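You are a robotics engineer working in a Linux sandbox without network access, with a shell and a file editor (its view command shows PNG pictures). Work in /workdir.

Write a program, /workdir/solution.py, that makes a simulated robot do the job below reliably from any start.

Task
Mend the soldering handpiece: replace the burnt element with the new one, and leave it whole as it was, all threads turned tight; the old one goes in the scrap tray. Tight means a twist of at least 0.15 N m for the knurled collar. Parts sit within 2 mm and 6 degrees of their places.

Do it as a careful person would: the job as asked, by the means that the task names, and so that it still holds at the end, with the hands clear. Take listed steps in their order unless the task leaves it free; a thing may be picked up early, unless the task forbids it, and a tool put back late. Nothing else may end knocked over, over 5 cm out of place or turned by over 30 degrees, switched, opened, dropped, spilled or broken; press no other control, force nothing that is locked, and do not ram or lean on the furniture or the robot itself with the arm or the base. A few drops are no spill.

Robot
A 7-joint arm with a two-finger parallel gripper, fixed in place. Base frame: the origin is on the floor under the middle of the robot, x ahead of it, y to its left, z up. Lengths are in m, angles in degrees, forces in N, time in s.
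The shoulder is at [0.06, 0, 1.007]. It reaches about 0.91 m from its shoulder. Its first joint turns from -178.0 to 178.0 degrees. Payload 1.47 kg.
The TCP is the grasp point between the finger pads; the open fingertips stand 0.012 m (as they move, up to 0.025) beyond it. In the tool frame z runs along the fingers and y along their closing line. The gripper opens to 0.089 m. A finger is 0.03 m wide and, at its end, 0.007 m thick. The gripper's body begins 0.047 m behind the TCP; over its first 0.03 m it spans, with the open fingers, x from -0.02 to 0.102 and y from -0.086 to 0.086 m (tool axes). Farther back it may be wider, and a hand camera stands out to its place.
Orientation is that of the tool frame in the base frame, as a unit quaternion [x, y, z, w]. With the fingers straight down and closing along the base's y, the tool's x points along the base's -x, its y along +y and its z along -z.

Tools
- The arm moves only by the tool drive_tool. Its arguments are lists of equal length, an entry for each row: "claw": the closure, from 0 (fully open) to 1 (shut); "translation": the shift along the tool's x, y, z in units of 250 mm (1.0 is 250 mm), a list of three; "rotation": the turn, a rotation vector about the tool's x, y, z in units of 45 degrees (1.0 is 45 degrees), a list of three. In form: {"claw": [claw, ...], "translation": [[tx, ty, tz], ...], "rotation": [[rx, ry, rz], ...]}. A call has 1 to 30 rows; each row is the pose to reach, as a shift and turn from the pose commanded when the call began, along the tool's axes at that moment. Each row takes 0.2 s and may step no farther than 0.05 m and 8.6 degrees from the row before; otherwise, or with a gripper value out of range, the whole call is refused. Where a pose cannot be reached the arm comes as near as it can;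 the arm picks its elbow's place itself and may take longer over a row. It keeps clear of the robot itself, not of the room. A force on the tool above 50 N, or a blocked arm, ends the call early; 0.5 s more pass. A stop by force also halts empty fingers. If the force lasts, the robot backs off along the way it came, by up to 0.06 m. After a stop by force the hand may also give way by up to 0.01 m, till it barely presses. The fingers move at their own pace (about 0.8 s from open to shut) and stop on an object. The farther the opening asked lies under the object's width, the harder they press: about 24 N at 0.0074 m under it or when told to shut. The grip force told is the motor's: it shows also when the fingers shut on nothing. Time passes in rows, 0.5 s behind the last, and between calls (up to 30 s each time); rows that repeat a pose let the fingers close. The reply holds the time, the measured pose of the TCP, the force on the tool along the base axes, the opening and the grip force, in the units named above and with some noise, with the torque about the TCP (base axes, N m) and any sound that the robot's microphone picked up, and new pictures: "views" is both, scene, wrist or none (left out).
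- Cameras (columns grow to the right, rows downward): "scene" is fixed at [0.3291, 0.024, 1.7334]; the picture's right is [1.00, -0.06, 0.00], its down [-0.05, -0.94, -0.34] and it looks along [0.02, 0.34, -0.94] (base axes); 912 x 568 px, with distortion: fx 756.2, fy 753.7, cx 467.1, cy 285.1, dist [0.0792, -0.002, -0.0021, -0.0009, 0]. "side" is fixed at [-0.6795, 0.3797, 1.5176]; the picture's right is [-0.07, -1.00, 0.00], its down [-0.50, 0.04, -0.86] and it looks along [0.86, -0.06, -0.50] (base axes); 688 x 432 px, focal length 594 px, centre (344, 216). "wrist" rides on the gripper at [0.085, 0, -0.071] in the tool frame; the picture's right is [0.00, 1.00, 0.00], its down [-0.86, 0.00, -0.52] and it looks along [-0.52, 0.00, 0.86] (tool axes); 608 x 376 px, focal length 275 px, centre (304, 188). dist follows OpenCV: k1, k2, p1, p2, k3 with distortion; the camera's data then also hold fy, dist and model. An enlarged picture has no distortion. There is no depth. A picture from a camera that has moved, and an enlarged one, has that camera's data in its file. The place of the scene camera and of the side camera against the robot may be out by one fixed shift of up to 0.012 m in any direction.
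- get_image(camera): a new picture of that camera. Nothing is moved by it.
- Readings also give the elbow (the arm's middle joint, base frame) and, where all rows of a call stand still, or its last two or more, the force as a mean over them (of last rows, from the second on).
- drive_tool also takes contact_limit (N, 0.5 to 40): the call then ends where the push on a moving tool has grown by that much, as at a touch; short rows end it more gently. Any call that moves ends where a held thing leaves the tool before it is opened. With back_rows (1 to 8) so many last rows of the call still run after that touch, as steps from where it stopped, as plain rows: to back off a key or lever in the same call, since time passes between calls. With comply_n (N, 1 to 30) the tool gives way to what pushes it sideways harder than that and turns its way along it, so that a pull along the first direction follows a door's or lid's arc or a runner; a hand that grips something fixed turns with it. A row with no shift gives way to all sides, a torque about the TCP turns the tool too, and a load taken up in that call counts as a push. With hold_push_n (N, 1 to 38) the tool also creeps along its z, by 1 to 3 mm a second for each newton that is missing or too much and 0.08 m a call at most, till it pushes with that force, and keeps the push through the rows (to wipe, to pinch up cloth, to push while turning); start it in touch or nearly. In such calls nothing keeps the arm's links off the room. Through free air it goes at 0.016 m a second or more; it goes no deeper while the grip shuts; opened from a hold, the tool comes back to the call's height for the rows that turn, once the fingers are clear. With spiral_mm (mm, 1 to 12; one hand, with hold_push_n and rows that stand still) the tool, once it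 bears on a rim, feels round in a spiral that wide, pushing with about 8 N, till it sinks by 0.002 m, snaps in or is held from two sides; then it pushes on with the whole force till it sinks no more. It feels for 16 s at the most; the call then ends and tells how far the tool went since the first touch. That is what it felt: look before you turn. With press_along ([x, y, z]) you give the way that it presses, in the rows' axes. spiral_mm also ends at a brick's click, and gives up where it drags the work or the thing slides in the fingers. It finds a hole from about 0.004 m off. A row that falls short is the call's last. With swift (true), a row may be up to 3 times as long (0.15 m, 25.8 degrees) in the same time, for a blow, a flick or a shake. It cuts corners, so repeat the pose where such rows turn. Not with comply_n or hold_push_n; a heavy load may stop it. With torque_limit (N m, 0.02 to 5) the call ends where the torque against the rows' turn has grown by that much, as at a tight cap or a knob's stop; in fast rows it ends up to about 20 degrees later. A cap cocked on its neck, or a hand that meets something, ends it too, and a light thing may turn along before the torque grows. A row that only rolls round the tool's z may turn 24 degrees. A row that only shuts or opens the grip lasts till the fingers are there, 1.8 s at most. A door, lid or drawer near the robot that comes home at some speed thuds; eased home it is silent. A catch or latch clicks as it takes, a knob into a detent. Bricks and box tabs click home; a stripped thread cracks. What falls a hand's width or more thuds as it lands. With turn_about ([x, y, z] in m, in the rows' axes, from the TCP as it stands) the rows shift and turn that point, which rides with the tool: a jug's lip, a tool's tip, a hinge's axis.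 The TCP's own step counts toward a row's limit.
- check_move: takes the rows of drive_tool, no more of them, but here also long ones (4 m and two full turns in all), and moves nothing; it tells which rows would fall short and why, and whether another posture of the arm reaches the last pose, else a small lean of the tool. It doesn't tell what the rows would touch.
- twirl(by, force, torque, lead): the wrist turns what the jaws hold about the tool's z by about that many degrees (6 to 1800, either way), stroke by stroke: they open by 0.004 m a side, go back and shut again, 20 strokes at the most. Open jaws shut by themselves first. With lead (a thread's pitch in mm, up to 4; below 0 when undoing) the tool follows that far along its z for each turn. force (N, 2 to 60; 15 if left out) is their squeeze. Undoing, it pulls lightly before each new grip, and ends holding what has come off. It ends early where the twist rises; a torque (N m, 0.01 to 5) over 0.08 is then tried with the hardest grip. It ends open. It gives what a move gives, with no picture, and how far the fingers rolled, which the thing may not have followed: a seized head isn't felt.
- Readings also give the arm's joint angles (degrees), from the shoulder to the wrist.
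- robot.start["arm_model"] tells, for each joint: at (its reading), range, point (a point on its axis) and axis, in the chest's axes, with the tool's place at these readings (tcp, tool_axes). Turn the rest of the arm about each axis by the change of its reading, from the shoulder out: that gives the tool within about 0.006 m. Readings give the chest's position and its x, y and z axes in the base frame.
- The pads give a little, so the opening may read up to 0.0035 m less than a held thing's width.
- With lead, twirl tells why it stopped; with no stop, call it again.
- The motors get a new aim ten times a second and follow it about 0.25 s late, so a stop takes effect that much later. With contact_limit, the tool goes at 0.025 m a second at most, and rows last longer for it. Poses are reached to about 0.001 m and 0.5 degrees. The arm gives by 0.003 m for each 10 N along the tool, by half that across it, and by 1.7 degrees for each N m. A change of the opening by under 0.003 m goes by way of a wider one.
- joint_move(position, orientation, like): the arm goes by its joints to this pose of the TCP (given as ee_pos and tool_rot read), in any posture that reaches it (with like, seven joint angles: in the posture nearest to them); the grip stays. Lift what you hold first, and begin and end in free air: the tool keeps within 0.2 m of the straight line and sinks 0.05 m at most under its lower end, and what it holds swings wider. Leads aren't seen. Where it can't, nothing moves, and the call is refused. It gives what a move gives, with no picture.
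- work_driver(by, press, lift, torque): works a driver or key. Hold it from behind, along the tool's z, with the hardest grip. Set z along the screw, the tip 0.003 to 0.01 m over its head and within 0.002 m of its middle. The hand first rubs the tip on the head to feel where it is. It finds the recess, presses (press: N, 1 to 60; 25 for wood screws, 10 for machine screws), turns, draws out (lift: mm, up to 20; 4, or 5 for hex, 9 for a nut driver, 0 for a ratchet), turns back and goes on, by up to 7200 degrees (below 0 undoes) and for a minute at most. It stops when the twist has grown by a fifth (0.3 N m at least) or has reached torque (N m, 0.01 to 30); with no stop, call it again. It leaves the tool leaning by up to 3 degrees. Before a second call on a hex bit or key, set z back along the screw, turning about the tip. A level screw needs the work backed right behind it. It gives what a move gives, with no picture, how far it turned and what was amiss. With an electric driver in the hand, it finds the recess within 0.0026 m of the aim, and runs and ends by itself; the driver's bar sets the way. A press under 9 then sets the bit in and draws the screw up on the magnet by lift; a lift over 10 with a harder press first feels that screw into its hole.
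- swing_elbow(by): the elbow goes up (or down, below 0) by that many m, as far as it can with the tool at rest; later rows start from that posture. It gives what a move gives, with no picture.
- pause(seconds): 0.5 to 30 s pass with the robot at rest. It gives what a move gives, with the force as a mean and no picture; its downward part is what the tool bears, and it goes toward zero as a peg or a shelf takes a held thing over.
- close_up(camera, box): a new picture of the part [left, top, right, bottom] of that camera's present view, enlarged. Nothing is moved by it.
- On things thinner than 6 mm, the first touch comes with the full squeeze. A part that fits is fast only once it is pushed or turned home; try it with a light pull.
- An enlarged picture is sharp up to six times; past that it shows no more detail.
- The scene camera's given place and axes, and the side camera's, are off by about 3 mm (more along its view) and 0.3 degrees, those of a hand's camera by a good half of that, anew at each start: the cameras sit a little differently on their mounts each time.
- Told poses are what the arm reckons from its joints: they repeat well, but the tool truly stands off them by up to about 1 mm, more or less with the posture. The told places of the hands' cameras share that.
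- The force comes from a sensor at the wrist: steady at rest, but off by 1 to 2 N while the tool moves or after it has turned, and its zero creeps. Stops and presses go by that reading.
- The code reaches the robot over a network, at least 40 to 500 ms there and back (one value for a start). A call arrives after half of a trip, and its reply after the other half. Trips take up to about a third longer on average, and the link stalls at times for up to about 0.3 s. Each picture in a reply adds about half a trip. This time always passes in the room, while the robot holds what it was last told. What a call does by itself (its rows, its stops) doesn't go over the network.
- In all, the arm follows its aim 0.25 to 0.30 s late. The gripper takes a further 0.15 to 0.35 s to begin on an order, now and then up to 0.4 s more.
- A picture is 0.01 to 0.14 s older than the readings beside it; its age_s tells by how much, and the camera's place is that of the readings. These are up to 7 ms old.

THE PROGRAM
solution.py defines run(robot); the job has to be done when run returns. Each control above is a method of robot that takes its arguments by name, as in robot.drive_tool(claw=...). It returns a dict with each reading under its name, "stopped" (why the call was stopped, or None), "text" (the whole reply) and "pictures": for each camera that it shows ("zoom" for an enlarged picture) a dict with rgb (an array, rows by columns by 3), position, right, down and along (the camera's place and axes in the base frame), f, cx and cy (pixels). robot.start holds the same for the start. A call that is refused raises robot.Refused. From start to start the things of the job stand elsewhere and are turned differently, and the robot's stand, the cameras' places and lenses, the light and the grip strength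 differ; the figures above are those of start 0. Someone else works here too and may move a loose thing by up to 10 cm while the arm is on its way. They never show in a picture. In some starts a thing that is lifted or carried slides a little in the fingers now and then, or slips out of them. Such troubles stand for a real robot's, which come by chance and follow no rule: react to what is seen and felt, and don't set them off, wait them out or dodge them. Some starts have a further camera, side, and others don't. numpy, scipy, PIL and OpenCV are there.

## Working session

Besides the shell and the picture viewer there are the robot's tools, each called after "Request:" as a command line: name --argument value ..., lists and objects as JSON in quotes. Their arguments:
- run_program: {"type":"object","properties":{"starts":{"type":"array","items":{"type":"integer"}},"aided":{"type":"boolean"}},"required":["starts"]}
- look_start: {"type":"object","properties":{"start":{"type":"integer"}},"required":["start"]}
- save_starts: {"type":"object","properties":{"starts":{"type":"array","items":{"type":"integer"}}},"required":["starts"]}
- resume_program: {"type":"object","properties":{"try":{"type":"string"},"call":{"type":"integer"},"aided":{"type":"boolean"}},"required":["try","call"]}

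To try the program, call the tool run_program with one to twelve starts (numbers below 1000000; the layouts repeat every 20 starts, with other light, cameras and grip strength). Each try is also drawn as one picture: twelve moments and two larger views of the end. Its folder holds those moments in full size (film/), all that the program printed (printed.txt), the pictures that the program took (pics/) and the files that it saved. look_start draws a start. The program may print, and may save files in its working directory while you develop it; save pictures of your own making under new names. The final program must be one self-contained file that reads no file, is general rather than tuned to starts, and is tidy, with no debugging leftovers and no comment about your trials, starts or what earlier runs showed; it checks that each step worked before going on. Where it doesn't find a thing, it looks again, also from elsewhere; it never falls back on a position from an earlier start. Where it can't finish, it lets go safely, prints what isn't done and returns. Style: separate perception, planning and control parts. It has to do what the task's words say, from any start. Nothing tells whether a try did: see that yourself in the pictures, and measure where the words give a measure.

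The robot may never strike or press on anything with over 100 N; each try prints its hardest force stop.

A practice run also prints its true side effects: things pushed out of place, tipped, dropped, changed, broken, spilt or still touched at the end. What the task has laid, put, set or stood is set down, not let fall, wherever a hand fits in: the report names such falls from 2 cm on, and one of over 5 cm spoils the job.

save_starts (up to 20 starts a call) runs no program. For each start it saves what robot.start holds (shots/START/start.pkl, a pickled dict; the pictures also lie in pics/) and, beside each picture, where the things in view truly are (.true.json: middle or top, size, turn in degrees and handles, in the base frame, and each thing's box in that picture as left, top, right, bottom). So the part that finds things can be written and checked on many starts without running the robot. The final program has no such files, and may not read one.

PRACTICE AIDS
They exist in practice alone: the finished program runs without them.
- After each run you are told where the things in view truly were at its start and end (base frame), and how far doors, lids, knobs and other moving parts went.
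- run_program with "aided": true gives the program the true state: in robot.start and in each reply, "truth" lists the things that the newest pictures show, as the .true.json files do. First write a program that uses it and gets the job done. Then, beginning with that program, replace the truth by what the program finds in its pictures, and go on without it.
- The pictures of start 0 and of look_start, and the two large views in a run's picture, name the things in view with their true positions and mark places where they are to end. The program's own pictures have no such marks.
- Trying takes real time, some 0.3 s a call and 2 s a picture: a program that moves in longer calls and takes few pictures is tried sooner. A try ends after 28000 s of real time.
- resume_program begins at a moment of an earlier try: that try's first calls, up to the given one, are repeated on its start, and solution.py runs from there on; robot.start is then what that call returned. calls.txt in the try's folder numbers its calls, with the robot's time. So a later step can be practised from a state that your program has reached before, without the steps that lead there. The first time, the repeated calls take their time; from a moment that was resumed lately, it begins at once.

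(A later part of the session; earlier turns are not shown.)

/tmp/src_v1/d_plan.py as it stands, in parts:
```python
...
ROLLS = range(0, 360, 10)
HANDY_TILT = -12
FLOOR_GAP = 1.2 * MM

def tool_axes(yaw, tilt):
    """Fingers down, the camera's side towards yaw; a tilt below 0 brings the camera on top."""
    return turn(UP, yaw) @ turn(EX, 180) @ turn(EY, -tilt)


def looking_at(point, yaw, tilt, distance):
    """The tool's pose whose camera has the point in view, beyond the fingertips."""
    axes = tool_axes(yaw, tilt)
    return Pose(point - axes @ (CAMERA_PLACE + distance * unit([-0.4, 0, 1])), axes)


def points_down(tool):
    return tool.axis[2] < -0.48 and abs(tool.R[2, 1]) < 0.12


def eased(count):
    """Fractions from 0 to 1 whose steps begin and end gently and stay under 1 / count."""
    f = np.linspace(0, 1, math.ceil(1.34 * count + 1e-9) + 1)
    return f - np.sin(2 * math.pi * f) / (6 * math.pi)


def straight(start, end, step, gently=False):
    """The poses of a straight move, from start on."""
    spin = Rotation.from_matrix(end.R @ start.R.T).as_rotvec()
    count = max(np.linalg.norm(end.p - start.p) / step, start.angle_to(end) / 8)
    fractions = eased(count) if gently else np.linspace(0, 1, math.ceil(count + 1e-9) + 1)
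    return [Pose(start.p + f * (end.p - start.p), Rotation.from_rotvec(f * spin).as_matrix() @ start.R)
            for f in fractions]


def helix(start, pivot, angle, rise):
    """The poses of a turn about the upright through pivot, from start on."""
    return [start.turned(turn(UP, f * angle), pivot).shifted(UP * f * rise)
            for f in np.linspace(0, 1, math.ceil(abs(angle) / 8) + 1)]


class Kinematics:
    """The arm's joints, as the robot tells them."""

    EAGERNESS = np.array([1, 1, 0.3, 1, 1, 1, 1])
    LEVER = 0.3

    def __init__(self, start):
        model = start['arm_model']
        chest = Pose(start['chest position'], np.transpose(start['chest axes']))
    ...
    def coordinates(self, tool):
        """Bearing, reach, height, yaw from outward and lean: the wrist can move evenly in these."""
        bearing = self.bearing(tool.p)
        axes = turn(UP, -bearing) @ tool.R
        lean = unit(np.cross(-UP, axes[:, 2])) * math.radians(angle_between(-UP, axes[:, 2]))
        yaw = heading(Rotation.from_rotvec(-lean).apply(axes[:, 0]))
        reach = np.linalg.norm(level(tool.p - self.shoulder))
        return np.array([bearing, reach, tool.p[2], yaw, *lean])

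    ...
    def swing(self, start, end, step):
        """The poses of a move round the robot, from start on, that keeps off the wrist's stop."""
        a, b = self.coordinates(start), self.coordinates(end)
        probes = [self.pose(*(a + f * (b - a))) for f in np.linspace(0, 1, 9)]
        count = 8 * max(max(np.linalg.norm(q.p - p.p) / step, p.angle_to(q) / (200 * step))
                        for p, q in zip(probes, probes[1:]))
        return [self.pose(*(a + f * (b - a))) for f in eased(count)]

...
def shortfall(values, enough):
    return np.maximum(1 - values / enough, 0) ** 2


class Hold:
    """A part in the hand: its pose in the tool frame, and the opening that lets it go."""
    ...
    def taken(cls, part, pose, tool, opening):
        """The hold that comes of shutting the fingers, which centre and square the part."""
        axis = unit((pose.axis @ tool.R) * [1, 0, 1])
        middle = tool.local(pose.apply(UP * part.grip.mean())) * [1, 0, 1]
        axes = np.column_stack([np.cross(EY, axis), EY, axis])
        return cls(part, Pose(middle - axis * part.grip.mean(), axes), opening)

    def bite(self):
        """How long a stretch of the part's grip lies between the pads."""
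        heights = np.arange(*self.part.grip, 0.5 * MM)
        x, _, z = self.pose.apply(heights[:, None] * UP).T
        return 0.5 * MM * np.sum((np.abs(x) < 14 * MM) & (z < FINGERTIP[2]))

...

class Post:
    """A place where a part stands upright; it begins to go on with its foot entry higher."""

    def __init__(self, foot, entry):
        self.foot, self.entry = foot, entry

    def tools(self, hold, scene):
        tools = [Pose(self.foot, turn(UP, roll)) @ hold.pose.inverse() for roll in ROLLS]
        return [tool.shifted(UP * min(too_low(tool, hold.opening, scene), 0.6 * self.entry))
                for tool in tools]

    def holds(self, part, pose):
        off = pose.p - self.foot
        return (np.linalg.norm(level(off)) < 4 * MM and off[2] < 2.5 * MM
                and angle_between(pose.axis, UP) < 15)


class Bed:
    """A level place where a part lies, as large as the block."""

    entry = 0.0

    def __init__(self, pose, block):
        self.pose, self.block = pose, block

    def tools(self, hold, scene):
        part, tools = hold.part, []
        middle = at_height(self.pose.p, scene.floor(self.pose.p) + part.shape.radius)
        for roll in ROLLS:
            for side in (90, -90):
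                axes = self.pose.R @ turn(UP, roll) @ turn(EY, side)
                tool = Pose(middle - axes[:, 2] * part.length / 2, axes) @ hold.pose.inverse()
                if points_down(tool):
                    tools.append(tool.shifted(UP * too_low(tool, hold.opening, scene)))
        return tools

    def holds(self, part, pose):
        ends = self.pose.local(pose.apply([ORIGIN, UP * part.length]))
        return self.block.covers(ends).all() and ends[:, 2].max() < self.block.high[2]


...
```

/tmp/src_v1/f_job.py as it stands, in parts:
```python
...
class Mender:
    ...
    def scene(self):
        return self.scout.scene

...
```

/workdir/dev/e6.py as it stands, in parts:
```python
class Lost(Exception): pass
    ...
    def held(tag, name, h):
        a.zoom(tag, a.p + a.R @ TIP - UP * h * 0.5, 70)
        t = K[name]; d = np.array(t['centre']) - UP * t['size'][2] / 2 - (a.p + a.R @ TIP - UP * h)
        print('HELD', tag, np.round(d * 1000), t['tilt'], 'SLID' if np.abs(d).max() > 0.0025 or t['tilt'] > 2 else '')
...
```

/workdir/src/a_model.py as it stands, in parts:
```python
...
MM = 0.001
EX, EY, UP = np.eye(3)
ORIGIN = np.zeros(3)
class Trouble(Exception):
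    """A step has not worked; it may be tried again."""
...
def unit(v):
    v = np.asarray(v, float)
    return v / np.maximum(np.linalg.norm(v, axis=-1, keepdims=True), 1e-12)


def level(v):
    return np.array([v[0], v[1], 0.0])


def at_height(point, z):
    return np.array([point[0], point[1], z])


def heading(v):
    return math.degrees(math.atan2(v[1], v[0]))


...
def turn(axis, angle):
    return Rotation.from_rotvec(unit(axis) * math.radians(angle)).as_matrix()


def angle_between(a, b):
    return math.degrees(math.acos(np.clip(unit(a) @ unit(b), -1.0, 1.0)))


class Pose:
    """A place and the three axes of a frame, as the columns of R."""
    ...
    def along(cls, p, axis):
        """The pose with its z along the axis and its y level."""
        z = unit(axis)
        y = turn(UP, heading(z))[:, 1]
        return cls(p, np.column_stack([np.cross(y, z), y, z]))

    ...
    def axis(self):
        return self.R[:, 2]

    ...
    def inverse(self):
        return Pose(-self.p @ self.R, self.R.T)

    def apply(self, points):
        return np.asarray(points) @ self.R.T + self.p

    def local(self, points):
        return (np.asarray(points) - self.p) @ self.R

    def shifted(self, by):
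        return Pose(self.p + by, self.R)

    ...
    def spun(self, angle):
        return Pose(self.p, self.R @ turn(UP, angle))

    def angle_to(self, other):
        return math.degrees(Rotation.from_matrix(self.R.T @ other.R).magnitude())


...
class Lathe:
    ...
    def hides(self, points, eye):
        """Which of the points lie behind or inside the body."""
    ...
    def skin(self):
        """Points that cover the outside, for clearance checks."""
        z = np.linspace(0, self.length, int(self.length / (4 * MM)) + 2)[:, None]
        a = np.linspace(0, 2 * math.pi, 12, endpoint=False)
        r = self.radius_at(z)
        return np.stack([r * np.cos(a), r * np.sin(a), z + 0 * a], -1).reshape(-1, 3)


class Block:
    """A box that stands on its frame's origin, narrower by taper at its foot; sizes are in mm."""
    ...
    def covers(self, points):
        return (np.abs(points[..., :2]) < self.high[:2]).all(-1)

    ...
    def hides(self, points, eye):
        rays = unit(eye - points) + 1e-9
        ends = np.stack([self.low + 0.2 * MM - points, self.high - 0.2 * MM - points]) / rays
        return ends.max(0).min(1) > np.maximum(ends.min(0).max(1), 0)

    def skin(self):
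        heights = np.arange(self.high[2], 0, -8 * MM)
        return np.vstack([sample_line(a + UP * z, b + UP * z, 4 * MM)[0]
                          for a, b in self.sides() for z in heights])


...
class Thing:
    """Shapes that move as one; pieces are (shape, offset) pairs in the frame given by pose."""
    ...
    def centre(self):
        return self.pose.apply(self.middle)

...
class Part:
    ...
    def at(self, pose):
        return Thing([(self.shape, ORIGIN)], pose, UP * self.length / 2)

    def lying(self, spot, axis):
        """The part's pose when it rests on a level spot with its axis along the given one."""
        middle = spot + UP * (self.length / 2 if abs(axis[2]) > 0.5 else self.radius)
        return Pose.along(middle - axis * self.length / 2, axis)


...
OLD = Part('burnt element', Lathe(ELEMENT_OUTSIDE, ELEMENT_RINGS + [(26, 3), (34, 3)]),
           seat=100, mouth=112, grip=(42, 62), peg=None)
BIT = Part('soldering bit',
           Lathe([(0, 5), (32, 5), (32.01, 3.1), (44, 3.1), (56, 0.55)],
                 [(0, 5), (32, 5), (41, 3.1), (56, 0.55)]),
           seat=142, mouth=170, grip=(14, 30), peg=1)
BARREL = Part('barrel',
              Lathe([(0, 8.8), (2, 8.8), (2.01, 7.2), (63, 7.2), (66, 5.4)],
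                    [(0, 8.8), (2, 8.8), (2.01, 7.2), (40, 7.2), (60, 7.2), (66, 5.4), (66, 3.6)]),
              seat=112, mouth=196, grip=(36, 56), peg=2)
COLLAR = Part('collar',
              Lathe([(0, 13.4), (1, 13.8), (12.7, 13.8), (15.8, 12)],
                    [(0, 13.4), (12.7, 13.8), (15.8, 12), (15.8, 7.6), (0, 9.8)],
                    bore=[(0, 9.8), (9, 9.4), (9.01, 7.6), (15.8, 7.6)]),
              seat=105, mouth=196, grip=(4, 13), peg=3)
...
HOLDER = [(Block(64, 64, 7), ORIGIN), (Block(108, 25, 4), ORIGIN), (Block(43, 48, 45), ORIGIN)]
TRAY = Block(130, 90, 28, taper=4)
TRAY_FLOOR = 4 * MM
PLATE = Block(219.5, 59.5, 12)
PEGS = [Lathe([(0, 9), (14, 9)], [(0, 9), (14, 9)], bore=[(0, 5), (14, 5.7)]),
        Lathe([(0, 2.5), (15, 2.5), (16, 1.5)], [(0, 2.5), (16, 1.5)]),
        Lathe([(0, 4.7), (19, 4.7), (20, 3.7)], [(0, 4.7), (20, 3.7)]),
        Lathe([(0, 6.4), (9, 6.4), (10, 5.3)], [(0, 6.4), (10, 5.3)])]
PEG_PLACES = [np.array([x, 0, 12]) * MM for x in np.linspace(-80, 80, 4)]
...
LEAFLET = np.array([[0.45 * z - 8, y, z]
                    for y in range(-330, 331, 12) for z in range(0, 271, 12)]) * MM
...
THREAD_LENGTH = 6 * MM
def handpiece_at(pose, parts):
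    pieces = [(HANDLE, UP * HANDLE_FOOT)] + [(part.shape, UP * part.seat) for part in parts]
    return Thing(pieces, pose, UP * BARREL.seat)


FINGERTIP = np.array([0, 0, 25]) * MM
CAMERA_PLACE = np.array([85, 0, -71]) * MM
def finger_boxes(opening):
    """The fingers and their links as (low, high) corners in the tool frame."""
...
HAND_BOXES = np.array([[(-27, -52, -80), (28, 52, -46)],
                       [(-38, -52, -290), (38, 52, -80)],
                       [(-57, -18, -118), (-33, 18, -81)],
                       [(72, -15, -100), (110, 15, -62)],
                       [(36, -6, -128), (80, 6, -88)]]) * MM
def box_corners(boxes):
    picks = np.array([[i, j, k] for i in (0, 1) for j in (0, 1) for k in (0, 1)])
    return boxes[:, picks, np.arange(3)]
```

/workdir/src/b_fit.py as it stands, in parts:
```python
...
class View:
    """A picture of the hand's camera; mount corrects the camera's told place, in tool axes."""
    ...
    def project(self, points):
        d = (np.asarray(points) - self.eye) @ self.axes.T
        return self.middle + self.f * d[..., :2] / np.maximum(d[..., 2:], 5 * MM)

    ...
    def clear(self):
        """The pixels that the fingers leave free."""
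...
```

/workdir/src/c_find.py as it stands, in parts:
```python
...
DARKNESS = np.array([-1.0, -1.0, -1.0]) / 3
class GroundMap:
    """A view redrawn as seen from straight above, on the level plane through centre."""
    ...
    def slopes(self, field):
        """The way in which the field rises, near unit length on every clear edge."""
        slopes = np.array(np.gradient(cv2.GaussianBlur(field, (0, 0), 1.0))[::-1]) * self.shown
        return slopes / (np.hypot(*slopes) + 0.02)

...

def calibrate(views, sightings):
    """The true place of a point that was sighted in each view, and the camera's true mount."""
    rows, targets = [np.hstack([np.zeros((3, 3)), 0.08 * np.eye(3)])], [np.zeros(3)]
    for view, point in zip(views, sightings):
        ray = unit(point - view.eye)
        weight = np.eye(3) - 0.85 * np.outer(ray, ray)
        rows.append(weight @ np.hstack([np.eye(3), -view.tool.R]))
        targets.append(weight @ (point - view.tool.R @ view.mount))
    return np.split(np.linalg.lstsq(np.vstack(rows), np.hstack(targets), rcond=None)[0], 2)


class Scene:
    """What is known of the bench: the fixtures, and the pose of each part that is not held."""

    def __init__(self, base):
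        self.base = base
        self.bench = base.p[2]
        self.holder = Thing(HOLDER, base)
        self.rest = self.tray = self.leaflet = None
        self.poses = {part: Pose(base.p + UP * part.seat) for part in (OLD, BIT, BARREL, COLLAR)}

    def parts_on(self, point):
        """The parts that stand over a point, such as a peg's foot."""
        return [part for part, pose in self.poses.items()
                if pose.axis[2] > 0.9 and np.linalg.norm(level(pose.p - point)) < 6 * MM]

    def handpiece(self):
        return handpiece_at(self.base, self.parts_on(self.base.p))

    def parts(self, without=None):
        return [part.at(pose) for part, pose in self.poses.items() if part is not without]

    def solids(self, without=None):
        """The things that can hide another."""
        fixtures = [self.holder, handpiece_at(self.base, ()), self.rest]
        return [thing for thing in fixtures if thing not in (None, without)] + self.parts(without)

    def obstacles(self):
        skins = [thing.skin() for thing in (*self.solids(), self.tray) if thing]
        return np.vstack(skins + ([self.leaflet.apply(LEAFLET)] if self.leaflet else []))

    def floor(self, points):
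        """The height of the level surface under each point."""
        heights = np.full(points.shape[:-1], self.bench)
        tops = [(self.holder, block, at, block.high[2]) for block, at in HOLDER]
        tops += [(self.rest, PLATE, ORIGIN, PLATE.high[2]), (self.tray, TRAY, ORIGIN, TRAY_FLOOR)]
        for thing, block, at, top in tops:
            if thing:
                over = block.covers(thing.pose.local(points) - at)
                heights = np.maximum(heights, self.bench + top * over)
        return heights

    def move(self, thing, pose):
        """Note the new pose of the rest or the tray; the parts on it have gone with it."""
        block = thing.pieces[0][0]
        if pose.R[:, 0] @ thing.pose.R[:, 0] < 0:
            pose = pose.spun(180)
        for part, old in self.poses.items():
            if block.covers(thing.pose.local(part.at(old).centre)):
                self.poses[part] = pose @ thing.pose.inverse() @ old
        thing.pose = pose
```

```bash
cd /workdir; python3 - <<'EOF'
p='/workdir/src/a_model.py'; s=open(p).read()
s=s.replace('''TRAY_FLOOR = 4 * MM
''','''TRAY_WALLS = [wall for side in (-MM, MM) for wall in ((Block(130, 4, 28), EY * 43 * side),
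                                                      (Block(4, 90, 28), EX * 63 * side))]
TRAY_FLOOR = 4 * MM
''')
s=s.replace('''def at_height(point, z):''','''def level_distance(a, b):
    return np.linalg.norm((a - b)[..., :2], axis=-1)


def at_height(point, z):''')
open(p,'w').write(s)

p='/workdir/src/c_find.py'; s=open(p).read()
a=s.index('class Scene:')
s=s[:a]+'''class Scene:
    """What is known of the bench: the fixtures, and the pose of each part that is not held."""

    def __init__(self, base):
        self.base = base
        self.bench = base.p[2]
        self.holder = Thing(HOLDER, base)
        self.rest = self.tray = self.leaflet = self.clutter = None
        self.poses = {part: Pose(base.p + UP * part.seat) for part in (OLD, BIT, BARREL, COLLAR)}
        self.suspected = []

    def is_fitted(self, part):
        """Whether the part is on the handpiece."""
        return part in self.poses and level_distance(self.poses[part].p, self.base.p) < 6 * MM

    def handpiece(self):
        return handpiece_at(self.base, filter(self.is_fitted, self.poses))

    def parts(self, without=None):
        return [part.at(pose) for part, pose in self.poses.items() if part is not without]

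    def solids(self, without=None):
        """The things that can hide another."""
        things = [self.holder, handpiece_at(self.base, ())] + self.parts(without)
        if self.rest not in (None, without):
            things.append(self.rest)
        if self.tray not in (None, without):
            things.append(Thing(TRAY_WALLS, self.tray.pose))
        return things

    def obstacles(self):
        """Points on all that the hand has to keep clear of."""
        skins = [thing.skin() for thing in self.solids() + self.suspected]
        return np.vstack(skins + ([self.leaflet.apply(LEAFLET)] if self.leaflet else []))

    def floor(self, points):
        """The height of the level surface under each point."""
        heights = np.full(points.shape[:-1], self.bench)
        tops = [(self.holder, block, block.high[2]) for block, _ in HOLDER]
        tops += [(self.rest, PLATE, PLATE.high[2]), (self.tray, TRAY, TRAY_FLOOR)]
        for thing, block, top in tops:
            if thing:
                over = block.covers(thing.pose.local(points))
                heights = np.maximum(heights, self.bench + top * over)
        return heights

    def move(self, thing, pose):
        """Note the new pose of the rest or the tray, with the parts on it; how far it has gone."""
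        block, before = thing.pieces[0][0], thing.skin()
        if pose.R[:, 0] @ thing.pose.R[:, 0] < 0:
            pose = pose.spun(180)
        for part, old in self.poses.items():
            if block.covers(thing.pose.local(part.at(old).centre)):
                self.poses[part] = pose @ thing.pose.inverse() @ old
        thing.pose = pose
        return level_distance(thing.skin(), before).max()
'''
s=s.replace('''def calibrate(views, sightings):''','''def find_clutter(view, bench):
    """Points at which the bench is not bare: the outlines of things, and its own edge."""
    ground = GroundMap.at_height(view, bench)
    return ground.points[np.hypot(*ground.slopes(ground.tones @ DARKNESS)) > 0.45][::3]


def calibrate(views, sightings):''')
open(p,'w').write(s)

p='/workdir/src/d_plan.py'; s=open(p).read()
a=s.index('class Post:')
s=s[:a]+'''class Post:
    """A place where a part stands upright.

    The part begins to go on with its foot entry higher, and may end up to sink lower.
    """

    def __init__(self, foot, entry, sink=0.0):
        self.foot, self.entry, self.sink = foot, entry, sink

    def tools(self, hold, scene):
        tools = [Pose(self.foot).spun(roll) @ hold.pose.inverse() for roll in ROLLS]
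        rises = [too_low(tool, hold.opening, hold.part.width, scene) for tool in tools]
        return [tool.shifted(UP * min(rise, 0.6 * self.entry)) for tool, rise in zip(tools, rises)]

    def is_under(self, pose):
        return level_distance(pose.p, self.foot) < 5 * MM and angle_between(pose.axis, UP) < 15

    def holds(self, _, pose):
        return self.is_under(pose) and pose.p[2] < self.foot[2] + 3.5 * MM

    def settled(self, pose):
        """Where a part that was seen at about this pose must be, if the post holds it."""
        return Pose(self.foot + UP * np.clip(pose.p[2] - self.foot[2], -self.sink, 0))

    def guesses(self, part):
        """The part at depths from just on to fully home."""
        heights = np.linspace(0, self.entry, int(self.entry / (20 * MM)) + 2)
        return [part.at(Pose(self.foot + UP * height)) for height in heights]


class Bed:
    """A level place, as large as the tray, where a part lies with its axis in one of the ways."""

    entry = 0.0

    def __init__(self, pose, ways):
        self.pose, self.ways = pose, ways

    def tools(self, hold, scene):
        spot = at_height(self.pose.p, scene.floor(self.pose.p))
        poses = [hold.part.lying(spot, way).spun(roll) for way in self.ways for roll in (0, 180)]
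        tools = filter(points_down, (pose @ hold.pose.inverse() for pose in poses))
        return [tool.shifted(UP * too_low(tool, hold.opening, hold.part.width, scene))
                for tool in tools]

    def holds(self, part, pose):
        ends = self.pose.local(pose.apply([ORIGIN, UP * part.length]))
        return TRAY.covers(ends).all() and ends[:, 2].max() < TRAY.high[2]


def too_low(tool, opening, shut, scene):
    """By how much the fingers have to rise to close clear of the surface under them."""
    pads = np.concatenate([finger_boxes(opening)[::4], finger_boxes(shut)[::4]])
    corners = tool.apply(box_corners(pads))
    return max((scene.floor(corners) - corners[..., 2]).max() + FLOOR_GAP, 0.0)


class Planner:
    """Chooses poses and routes that the arm reaches easily and that keep the hand clear."""

    def __init__(self, kinematics, scene):
        self.kinematics, self.scene = kinematics, scene

    # Sites: each gives a part's place as the things stand now.

    def seat(self, part):
        """The part's place on the handpiece; the collar's is on top of its thread."""
        sink = THREAD_LENGTH if part is COLLAR else 0.0
        height = part.seat + sink
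        return Post(self.scene.base.p + UP * height, part.mouth - height, sink)

    def peg(self, part):
        return Post(self.scene.rest.pose.apply(PEG_PLACES[part.peg]), PEGS[part.peg].length)

    def scrap(self, _):
        return Bed(self.scene.tray.pose, LEVEL_WAYS)

    def spare(self, part):
        """A bare spot of the bench, from which a leaning hand can take the part again."""
        spots = self.scene.base.p + np.vstack([LEVEL_WAYS * reach for reach in (0.11, 0.14)])
        things = np.vstack([self.scene.clutter, self.scene.obstacles()])
        spot = max(spots, key=lambda spot: level_distance(things, spot).min())
        opening = part.width + FINGER_ROOM
        tools = [self.gripping(part, part.lying(spot, way), 180, -45, opening) for way in LEVEL_WAYS]
        costs = self.costs(tools, opening, rise=0.1)
        return Bed(Pose(spot), LEVEL_WAYS[costs <= costs.min() + 1])

    # Clearance and ease of poses.

    def gaps(self, tools, opening, hold=None):
        """For each pose, the clearance of each box of the fingers, the hand and the held part."""
        own = np.concatenate([finger_boxes(opening), HAND_BOXES])
        boxes = np.concatenate([own, hold.boxes()]) if hold else own
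        middles, halves = boxes.mean(1)[:, None], (boxes[:, 1] - boxes[:, 0])[:, None] / 2
        low, high = boxes.min((0, 1)) - 0.04, boxes.max((0, 1)) + 0.04
        obstacles, gaps = self.scene.obstacles(), []
        for tool in tools:
            near = tool.local(obstacles)
            near = near[((near > low) & (near < high)).all(1)]
            outside = np.maximum(np.abs(near - middles) - halves, 0)
            gaps.append(np.sqrt((outside ** 2).sum(-1).min(1, initial=0.04 ** 2)))
        corners = np.array([tool.apply(box_corners(own)) for tool in tools])
        gaps = np.array(gaps)
        gaps[:, :len(own)] = np.minimum(gaps[:, :len(own)],
                                        (corners[..., 2] - self.scene.floor(corners)).min(-1))
        return gaps

    def costs(self, tools, opening, hold=None, rise=0.0):
        """What speaks against each pose, and against the same rise higher; inf rules it out."""
        if not tools:
            return np.array([np.inf])
        gaps = self.gaps(tools, opening, hold)
        body = np.isin(np.arange(gaps.shape[1]) - len(finger_boxes(0)), range(len(HAND_BOXES)))
        costs = 2 * shortfall(gaps, np.where(body, 30 * MM, 6 * MM)).sum(1)
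        costs[(gaps < np.where(body, 4 * MM, 0.6 * MM)).any(1)] = np.inf
        strain = self.kinematics.strain(tools + [tool.shifted(UP * rise) for tool in tools])
        leans = np.array([angle_between(tool.axis, -UP) for tool in tools])
        return costs + strain.reshape(2, -1).max(0) + (leans / 50) ** 4

    def cheapest(self, tools, costs, now):
        if not np.isfinite(costs.min()):
            raise Trouble('there is no room for the hand')
        yaws = np.array([self.kinematics.coordinates(tool)[3] for tool in (now, *tools)])
        return tools[np.argmin(costs + np.abs(yaws[1:] - yaws[0]) / 400)]

    def headroom(self, point):
        """How far something has to rise from the point to be clear of everything near it."""
        obstacles = self.scene.obstacles()
        top = obstacles[level_distance(obstacles, point) < 0.05, 2].max(initial=0)
        return max(top + 0.02, self.scene.bench + 0.12, point[2]) - point[2]

    def overlap(self, part, pose):
        """How far the part has to rise to come off whatever it stands on."""
        obstacles = self.scene.obstacles()
        near = level_distance(obstacles, pose.p) < part.radius + 8 * MM
        return obstacles[near, 2].max(initial=pose.p[2]) - pose.p[2] + 12 * MM

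    # Looking.

    def viewpoint(self, points, now, opening, seen_from):
        """A pose for a close look at the points, well apart from the eyes they were seen from."""
        middle = points.mean(0)
        x, y, z = now.local(middle)
        if not seen_from and abs(x) < 0.05 and abs(y) < 0.015 and 0.05 < z < 0.16:
            return now
        nearest = max(0.2, 0.16 + np.linalg.norm(points - middle, axis=1).max())
        for farther, apart, bearable in ((0, 45, 2), (0.07, 35, 2), (0.14, 25, 3), (0.14, 10, 9)):
            tools = [looking_at(middle, yaw, tilt, nearest + farther)
                     for yaw in ROLLS[::2] for tilt in (-35, -15, 10, 30)]
            tools = [tool for tool, gaps in zip(tools, self.gaps(tools, opening))
                     if gaps.min() > 18 * MM and self.sees(tool, middle, seen_from, apart)]
            costs = self.costs(tools, opening)
            if costs.min() < bearable:
                break
        return self.cheapest(tools, costs, now)

    def sees(self, tool, point, seen_from, apart):
        eye = tool.apply(CAMERA_PLACE)
        before = point + unit(eye - point) * 25 * MM
        return (all(angle_between(eye - point, other - point) >= apart for other in seen_from)
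                and not any(thing.hides(before[None], eye)[0] for thing in self.scene.solids()))

    # Taking and placing.

    def gripping(self, part, pose, roll, pitch, opening):
        """The tool's pose for one way of taking the part, as deep as the surface below allows."""
        axes = Pose.along(ORIGIN, pose.axis).R @ tool_axes(roll, pitch)
        standing = abs(pose.axis[2]) > 0.8
        tips = pose.apply(UP * part.grip[int(abs(pitch) > 90)]) - UP * (0 if standing else 7 * MM)
        tool = Pose(tips - axes @ FINGERTIP, axes)
        way = UP + standing * 3 * axes[2, 0] * axes[:, 0]
        return tool.shifted(way / way[2] * too_low(tool, opening, part.width, self.scene))

    def placings(self, hold, goal):
        """The tool's poses at which the held part is at the goal, and their costs."""
        tools = goal.tools(hold, self.scene)
        if isinstance(goal, Bed):
            return tools, self.costs(tools, hold.opening, hold, rise=0.12)
        return tools, self.costs(tools, hold.opening, rise=self.headroom(goal.foot))

    def placing(self, hold, goal, now):
        return self.cheapest(*self.placings(hold, goal), now)

    def grasp(self, part, goal, opening):
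        """The best pose for taking the part so that it can reach the goal, or None."""
        pose = self.scene.poses[part]
        frame = Pose.along(ORIGIN, pose.axis)
        best, choice, rise = np.inf, None, self.headroom(pose.p)
        for pitch in sorted(range(-132, 133, 6), key=lambda p: abs(p - HANDY_TILT)):
            awkward = abs(pitch - HANDY_TILT) / 40
            if awkward >= best:
                break
            rolls = [r for r in ROLLS if points_down(frame @ Pose(ORIGIN, tool_axes(r, pitch)))]
            tools = [self.gripping(part, pose, roll, pitch, opening) for roll in rolls]
            costs = self.costs(tools, opening, rise=rise)
            if awkward + costs.min() >= best:
                continue
            hold = Hold.taken(part, pose, tools[costs.argmin()], opening)
            if hold.bite() < 3 * MM:
                continue
            total = (awkward + costs.min() + self.placings(hold, goal)[1].min()
                     + 6 * shortfall(hold.bite(), 9 * MM))
            if total < best:
                best, choice = total, tools[costs.argmin()]
        return choice

    def transfer(self, part, site):
        """Where the part can go next on its way to the site, and the opening for it; or None."""
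        for target in (site, self.spare):
            for opening in (part.width + FINGER_ROOM, part.width + FINGER_ROOM / 2):
                if self.grasp(part, target(part), opening):
                    return target, opening
        return None

    def nudging(self, part):
        """A pose, and the width there, for taking a hemmed-in part with the fingers' edges."""
        thing, choices = part.at(self.scene.poses[part]), []
        for yaw, offset in itertools.product(range(0, 360, 90), (-12 * MM, 12 * MM)):
            axes = tool_axes(heading(thing.pose.axis) + yaw, 0)
            width = np.ptp(thing.skin() @ axes[:, 1])
            tool = Pose(thing.centre + axes @ (EX * offset - FINGERTIP / 2), axes)
            tool = tool.shifted(UP * too_low(tool, width + FINGER_ROOM / 2, width, self.scene))
            reaches = tool.apply(UP * finger_boxes(width)[0, 1, 2])[2] < thing.centre[2]
            cost = self.costs([tool], width + FINGER_ROOM / 2, rise=0.1)[0] if reaches else np.inf
            choices.append((cost, tool, width))
        cost, tool, width = min(choices, key=lambda choice: choice[0])
        if not np.isfinite(cost):
            raise Trouble(f'there is no room to take the {part.name}')
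        return tool, width

    def stroke(self, opening):
        """Where a stroke that undoes the collar best begins, and how far it can turn."""
        pose, choices = Pose(at_height(self.scene.base.p, self.scene.poses[COLLAR].p[2])), []
        for pitch in (-30, -35):
            tools = [self.gripping(COLLAR, pose, roll, pitch, opening) for roll in ROLLS]
            costs = np.tile(self.costs(tools, opening, rise=self.headroom(pose.p)), 2)
            choices += [(costs[k:k + sweep // ROLLS.step + 1].max() - sweep / 30, tool, sweep)
                        for k, tool in enumerate(tools) for sweep in (140, 100, 60)]
        cost, tool, sweep = min(choices, key=lambda choice: choice[0])
        if not np.isfinite(cost):
            raise Trouble('there is no room to turn the collar')
        return tool, sweep

    # Routes.

    def aloft(self, tool, opening, hold, height=0.1):
        """The pose, raised until the hand and what it holds are that height over the bench."""
        boxes = [finger_boxes(opening), HAND_BOXES] + ([hold.boxes()] if hold else [])
        lowest = tool.apply(box_corners(np.concatenate(boxes)))[..., 2].min()
        return tool.shifted(UP * max(self.scene.bench + height - lowest, 0))

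    def route(self, start, end, opening, hold):
        """The poses of the lowest way up, across and down that passes well clear of everything."""
        for height in np.arange(0.1, 0.3, 0.015):
            first, last = (self.aloft(tool, opening, hold, height) for tool in (start, end))
            if self.gaps(self.kinematics.swing(first, last, 0.02), opening, hold).min() > 15 * MM:
                break
        step = 0.025 if hold else 0.04
        return (straight(start, first, step, gently=True)
                + self.kinematics.swing(first, last, step)[1:]
                + straight(last, end, 0.7 * step, gently=True)[1:])
'''
s=s.replace('''HANDY_TILT = -12
''','''LEVEL_WAYS = np.array([turn(UP, roll)[:, 0] for roll in ROLLS])
HANDY_TILT = -12
FINGER_ROOM = 14 * MM
''')
s=s.replace('''class Kinematics:''','''def wobble(start, rise):
    """The poses of a rise that goes round in small circles, from start on."""
    heights = np.linspace(0, rise, math.ceil(rise / MM) + 1)
    return [start.shifted(UP * z + turn(UP, 40 * k) @ EX * 1.2 * MM) for k, z in enumerate(heights)]


class Kinematics:''')
s=s.replace("reach = np.linalg.norm(level(tool.p - self.shoulder))","reach = level_distance(tool.p, self.shoulder)")
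open(p,'w').write(s)
EOF
cat > src/e_control.py <<'EOF'


# ----------------------------------------------------------------------------------------------
# Control
# ----------------------------------------------------------------------------------------------

WIDE_OPEN = 0.0887
OPENINGS = [0.0, 0.0128, 0.0281, 0.0448, 0.0619, WIDE_OPEN]
CLOSURES = [1.0, 0.85, 0.68, 0.5, 0.3, 0.0]
ROWS_PER_CALL = 30


class Arm:
    """Moves the hand, and notices when a held part leaves it.

    pose is the measured pose of the tool; aim is the commanded one, from which rows count.
    """

    def __init__(self, robot):
        self.robot = robot
        self.hold = None
        self.opening = robot.start['width']
        self.note(robot.start)
        self.aim = self.pose

    def note(self, reply):
        self.reply, self.width = reply, reply['width']
        self.pose = Pose(reply['ee_pos'], Rotation.from_quat(reply['tool_rot']).as_matrix())

    def send(self, poses, **options):
        rows = [self.aim.inverse() @ pose for pose in poses]
        spins = Rotation.from_matrix([row.R for row in rows]).as_rotvec()
        try:
            self.note(self.robot.drive_tool(
                claw=[float(np.interp(self.opening, OPENINGS, CLOSURES))] * len(rows),
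                translation=[(row.p / 0.25).tolist() for row in rows],
                rotation=(np.degrees(spins) / 45).tolist(), **options))
        except self.robot.Refused as refusal:
            raise Trouble(f'a move was refused ({refusal})') from refusal
        self.aim = self.pose if self.reply['stopped'] or 'hold_push_n' in options else poses[-1]
        if self.hold and self.width < self.hold.part.width - 3 * MM:
            part, self.hold = self.hold.part, None
            raise Trouble(f'the {part.name} has left the fingers')

    def drive(self, path, **options):
        """Go through the poses; False if the arm was stopped on the way."""
        for first in range(0, len(path), ROWS_PER_CALL):
            self.send(path[first:first + ROWS_PER_CALL], **options)
            if self.reply['stopped']:
                return False
        return True

    def near(self, pose, distance, angle):
        return np.linalg.norm(pose.p - self.pose.p) < distance and pose.angle_to(self.pose) < angle

    def follow(self, path):
        """Go along a path through free air, and trim the aim by where the tool comes to rest."""
        if not self.drive(path + [path[-1]]):
            raise Trouble(f"the arm was stopped ({self.reply['stopped']})")
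        if not self.near(self.aim, 15 * MM, 5):
            self.aim = self.pose
            raise Trouble('the arm fell short of its aim')
        self.aim = between(self.aim, self.pose, 0.4)

    def go(self, pose):
        self.follow(straight(self.aim, pose, 0.02, gently=True))

    def feel(self, shift, force, step=4 * MM):
        """Shift the hand until it meets that force; True if it went all the way."""
        path = straight(self.aim, self.aim.shifted(shift), step)
        return self.drive(path[1:], contact_limit=force)

    def feel_for_hole(self):
        self.send([self.aim] * 10, hold_push_n=4, spiral_mm=3,
                  press_along=(-UP @ self.aim.R).tolist())

    def open(self, opening):
        self.hold, self.opening = None, min(opening, WIDE_OPEN)
        self.send([self.aim] * 2)

    def grip(self, hold):
        self.open(0.0)
        width = self.width
        if abs(width - hold.part.width) > 2.5 * MM:
            self.open(hold.opening)
            raise Trouble(f'the fingers shut to {width / MM:.0f} mm at the {hold.part.name}')
        self.hold = hold

    def twist(self, pivot):
        """The torque on the hand about the upright through pivot."""
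        lever = np.cross(self.pose.p - pivot, self.reply['contact_force'])
        return self.reply['moment'][2] + lever[2]


class Camera:
    """Takes pictures with the hand's camera."""

    def __init__(self, robot, arm):
        self.robot, self.arm, self.mount = robot, arm, np.zeros(3)
        self.first = self.wide()

    def view(self, picture):
        return View(picture, self.arm.pose, self.arm.width, self.mount)

    def wide(self):
        return self.view(self.robot.get_image(camera='wrist')['pictures']['wrist'])

    def zoom(self, points, margin):
        """An enlarged picture of the points and of so much around them."""
        size = self.first.size
        around = (points[:, None] + np.vstack([np.eye(3), -np.eye(3)]) * margin).reshape(-1, 3)
        pixels = self.first.project(self.first.tool.apply(self.arm.pose.local(around)))
        low, high = np.clip([pixels.min(0), pixels.max(0)], 0, size)
        span = size * max(((high - low) / size).max(), 1 / 6)
        corner = np.clip((low + high - span) / 2, 0, size - span)
        box = [int(edge) for edge in (*corner, *(corner + span))]
        return self.view(self.robot.close_up(camera='wrist', box=box)['pictures']['zoom'])
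EOF
python3 - <<'EOF'
p='/workdir/src/d_plan.py'; s=open(p).read()
a=s.index('def straight('); b=s.index('def helix(')
s=s[:a]+'''def between(start, end, fraction):
    spin = Rotation.from_matrix(end.R @ start.R.T).as_rotvec()
    return Pose(start.p + fraction * (end.p - start.p),
                Rotation.from_rotvec(fraction * spin).as_matrix() @ start.R)


def straight(start, end, step, gently=False):
    """The poses of a straight move, from start on."""
    count = max(np.linalg.norm(end.p - start.p) / step, start.angle_to(end) / TURN_STEP)
    fractions = eased(count) if gently else np.linspace(0, 1, math.ceil(count + 1e-9) + 1)
    return [between(start, end, f) for f in fractions]


'''+s[b:]
s=s.replace("math.ceil(abs(angle) / 8)","math.ceil(abs(angle) / TURN_STEP)").replace("HANDY_TILT = -12\n","TURN_STEP = 8\nHANDY_TILT = -12\n")
open(p,'w').write(s)
EOF
```

```text
(no output)
```

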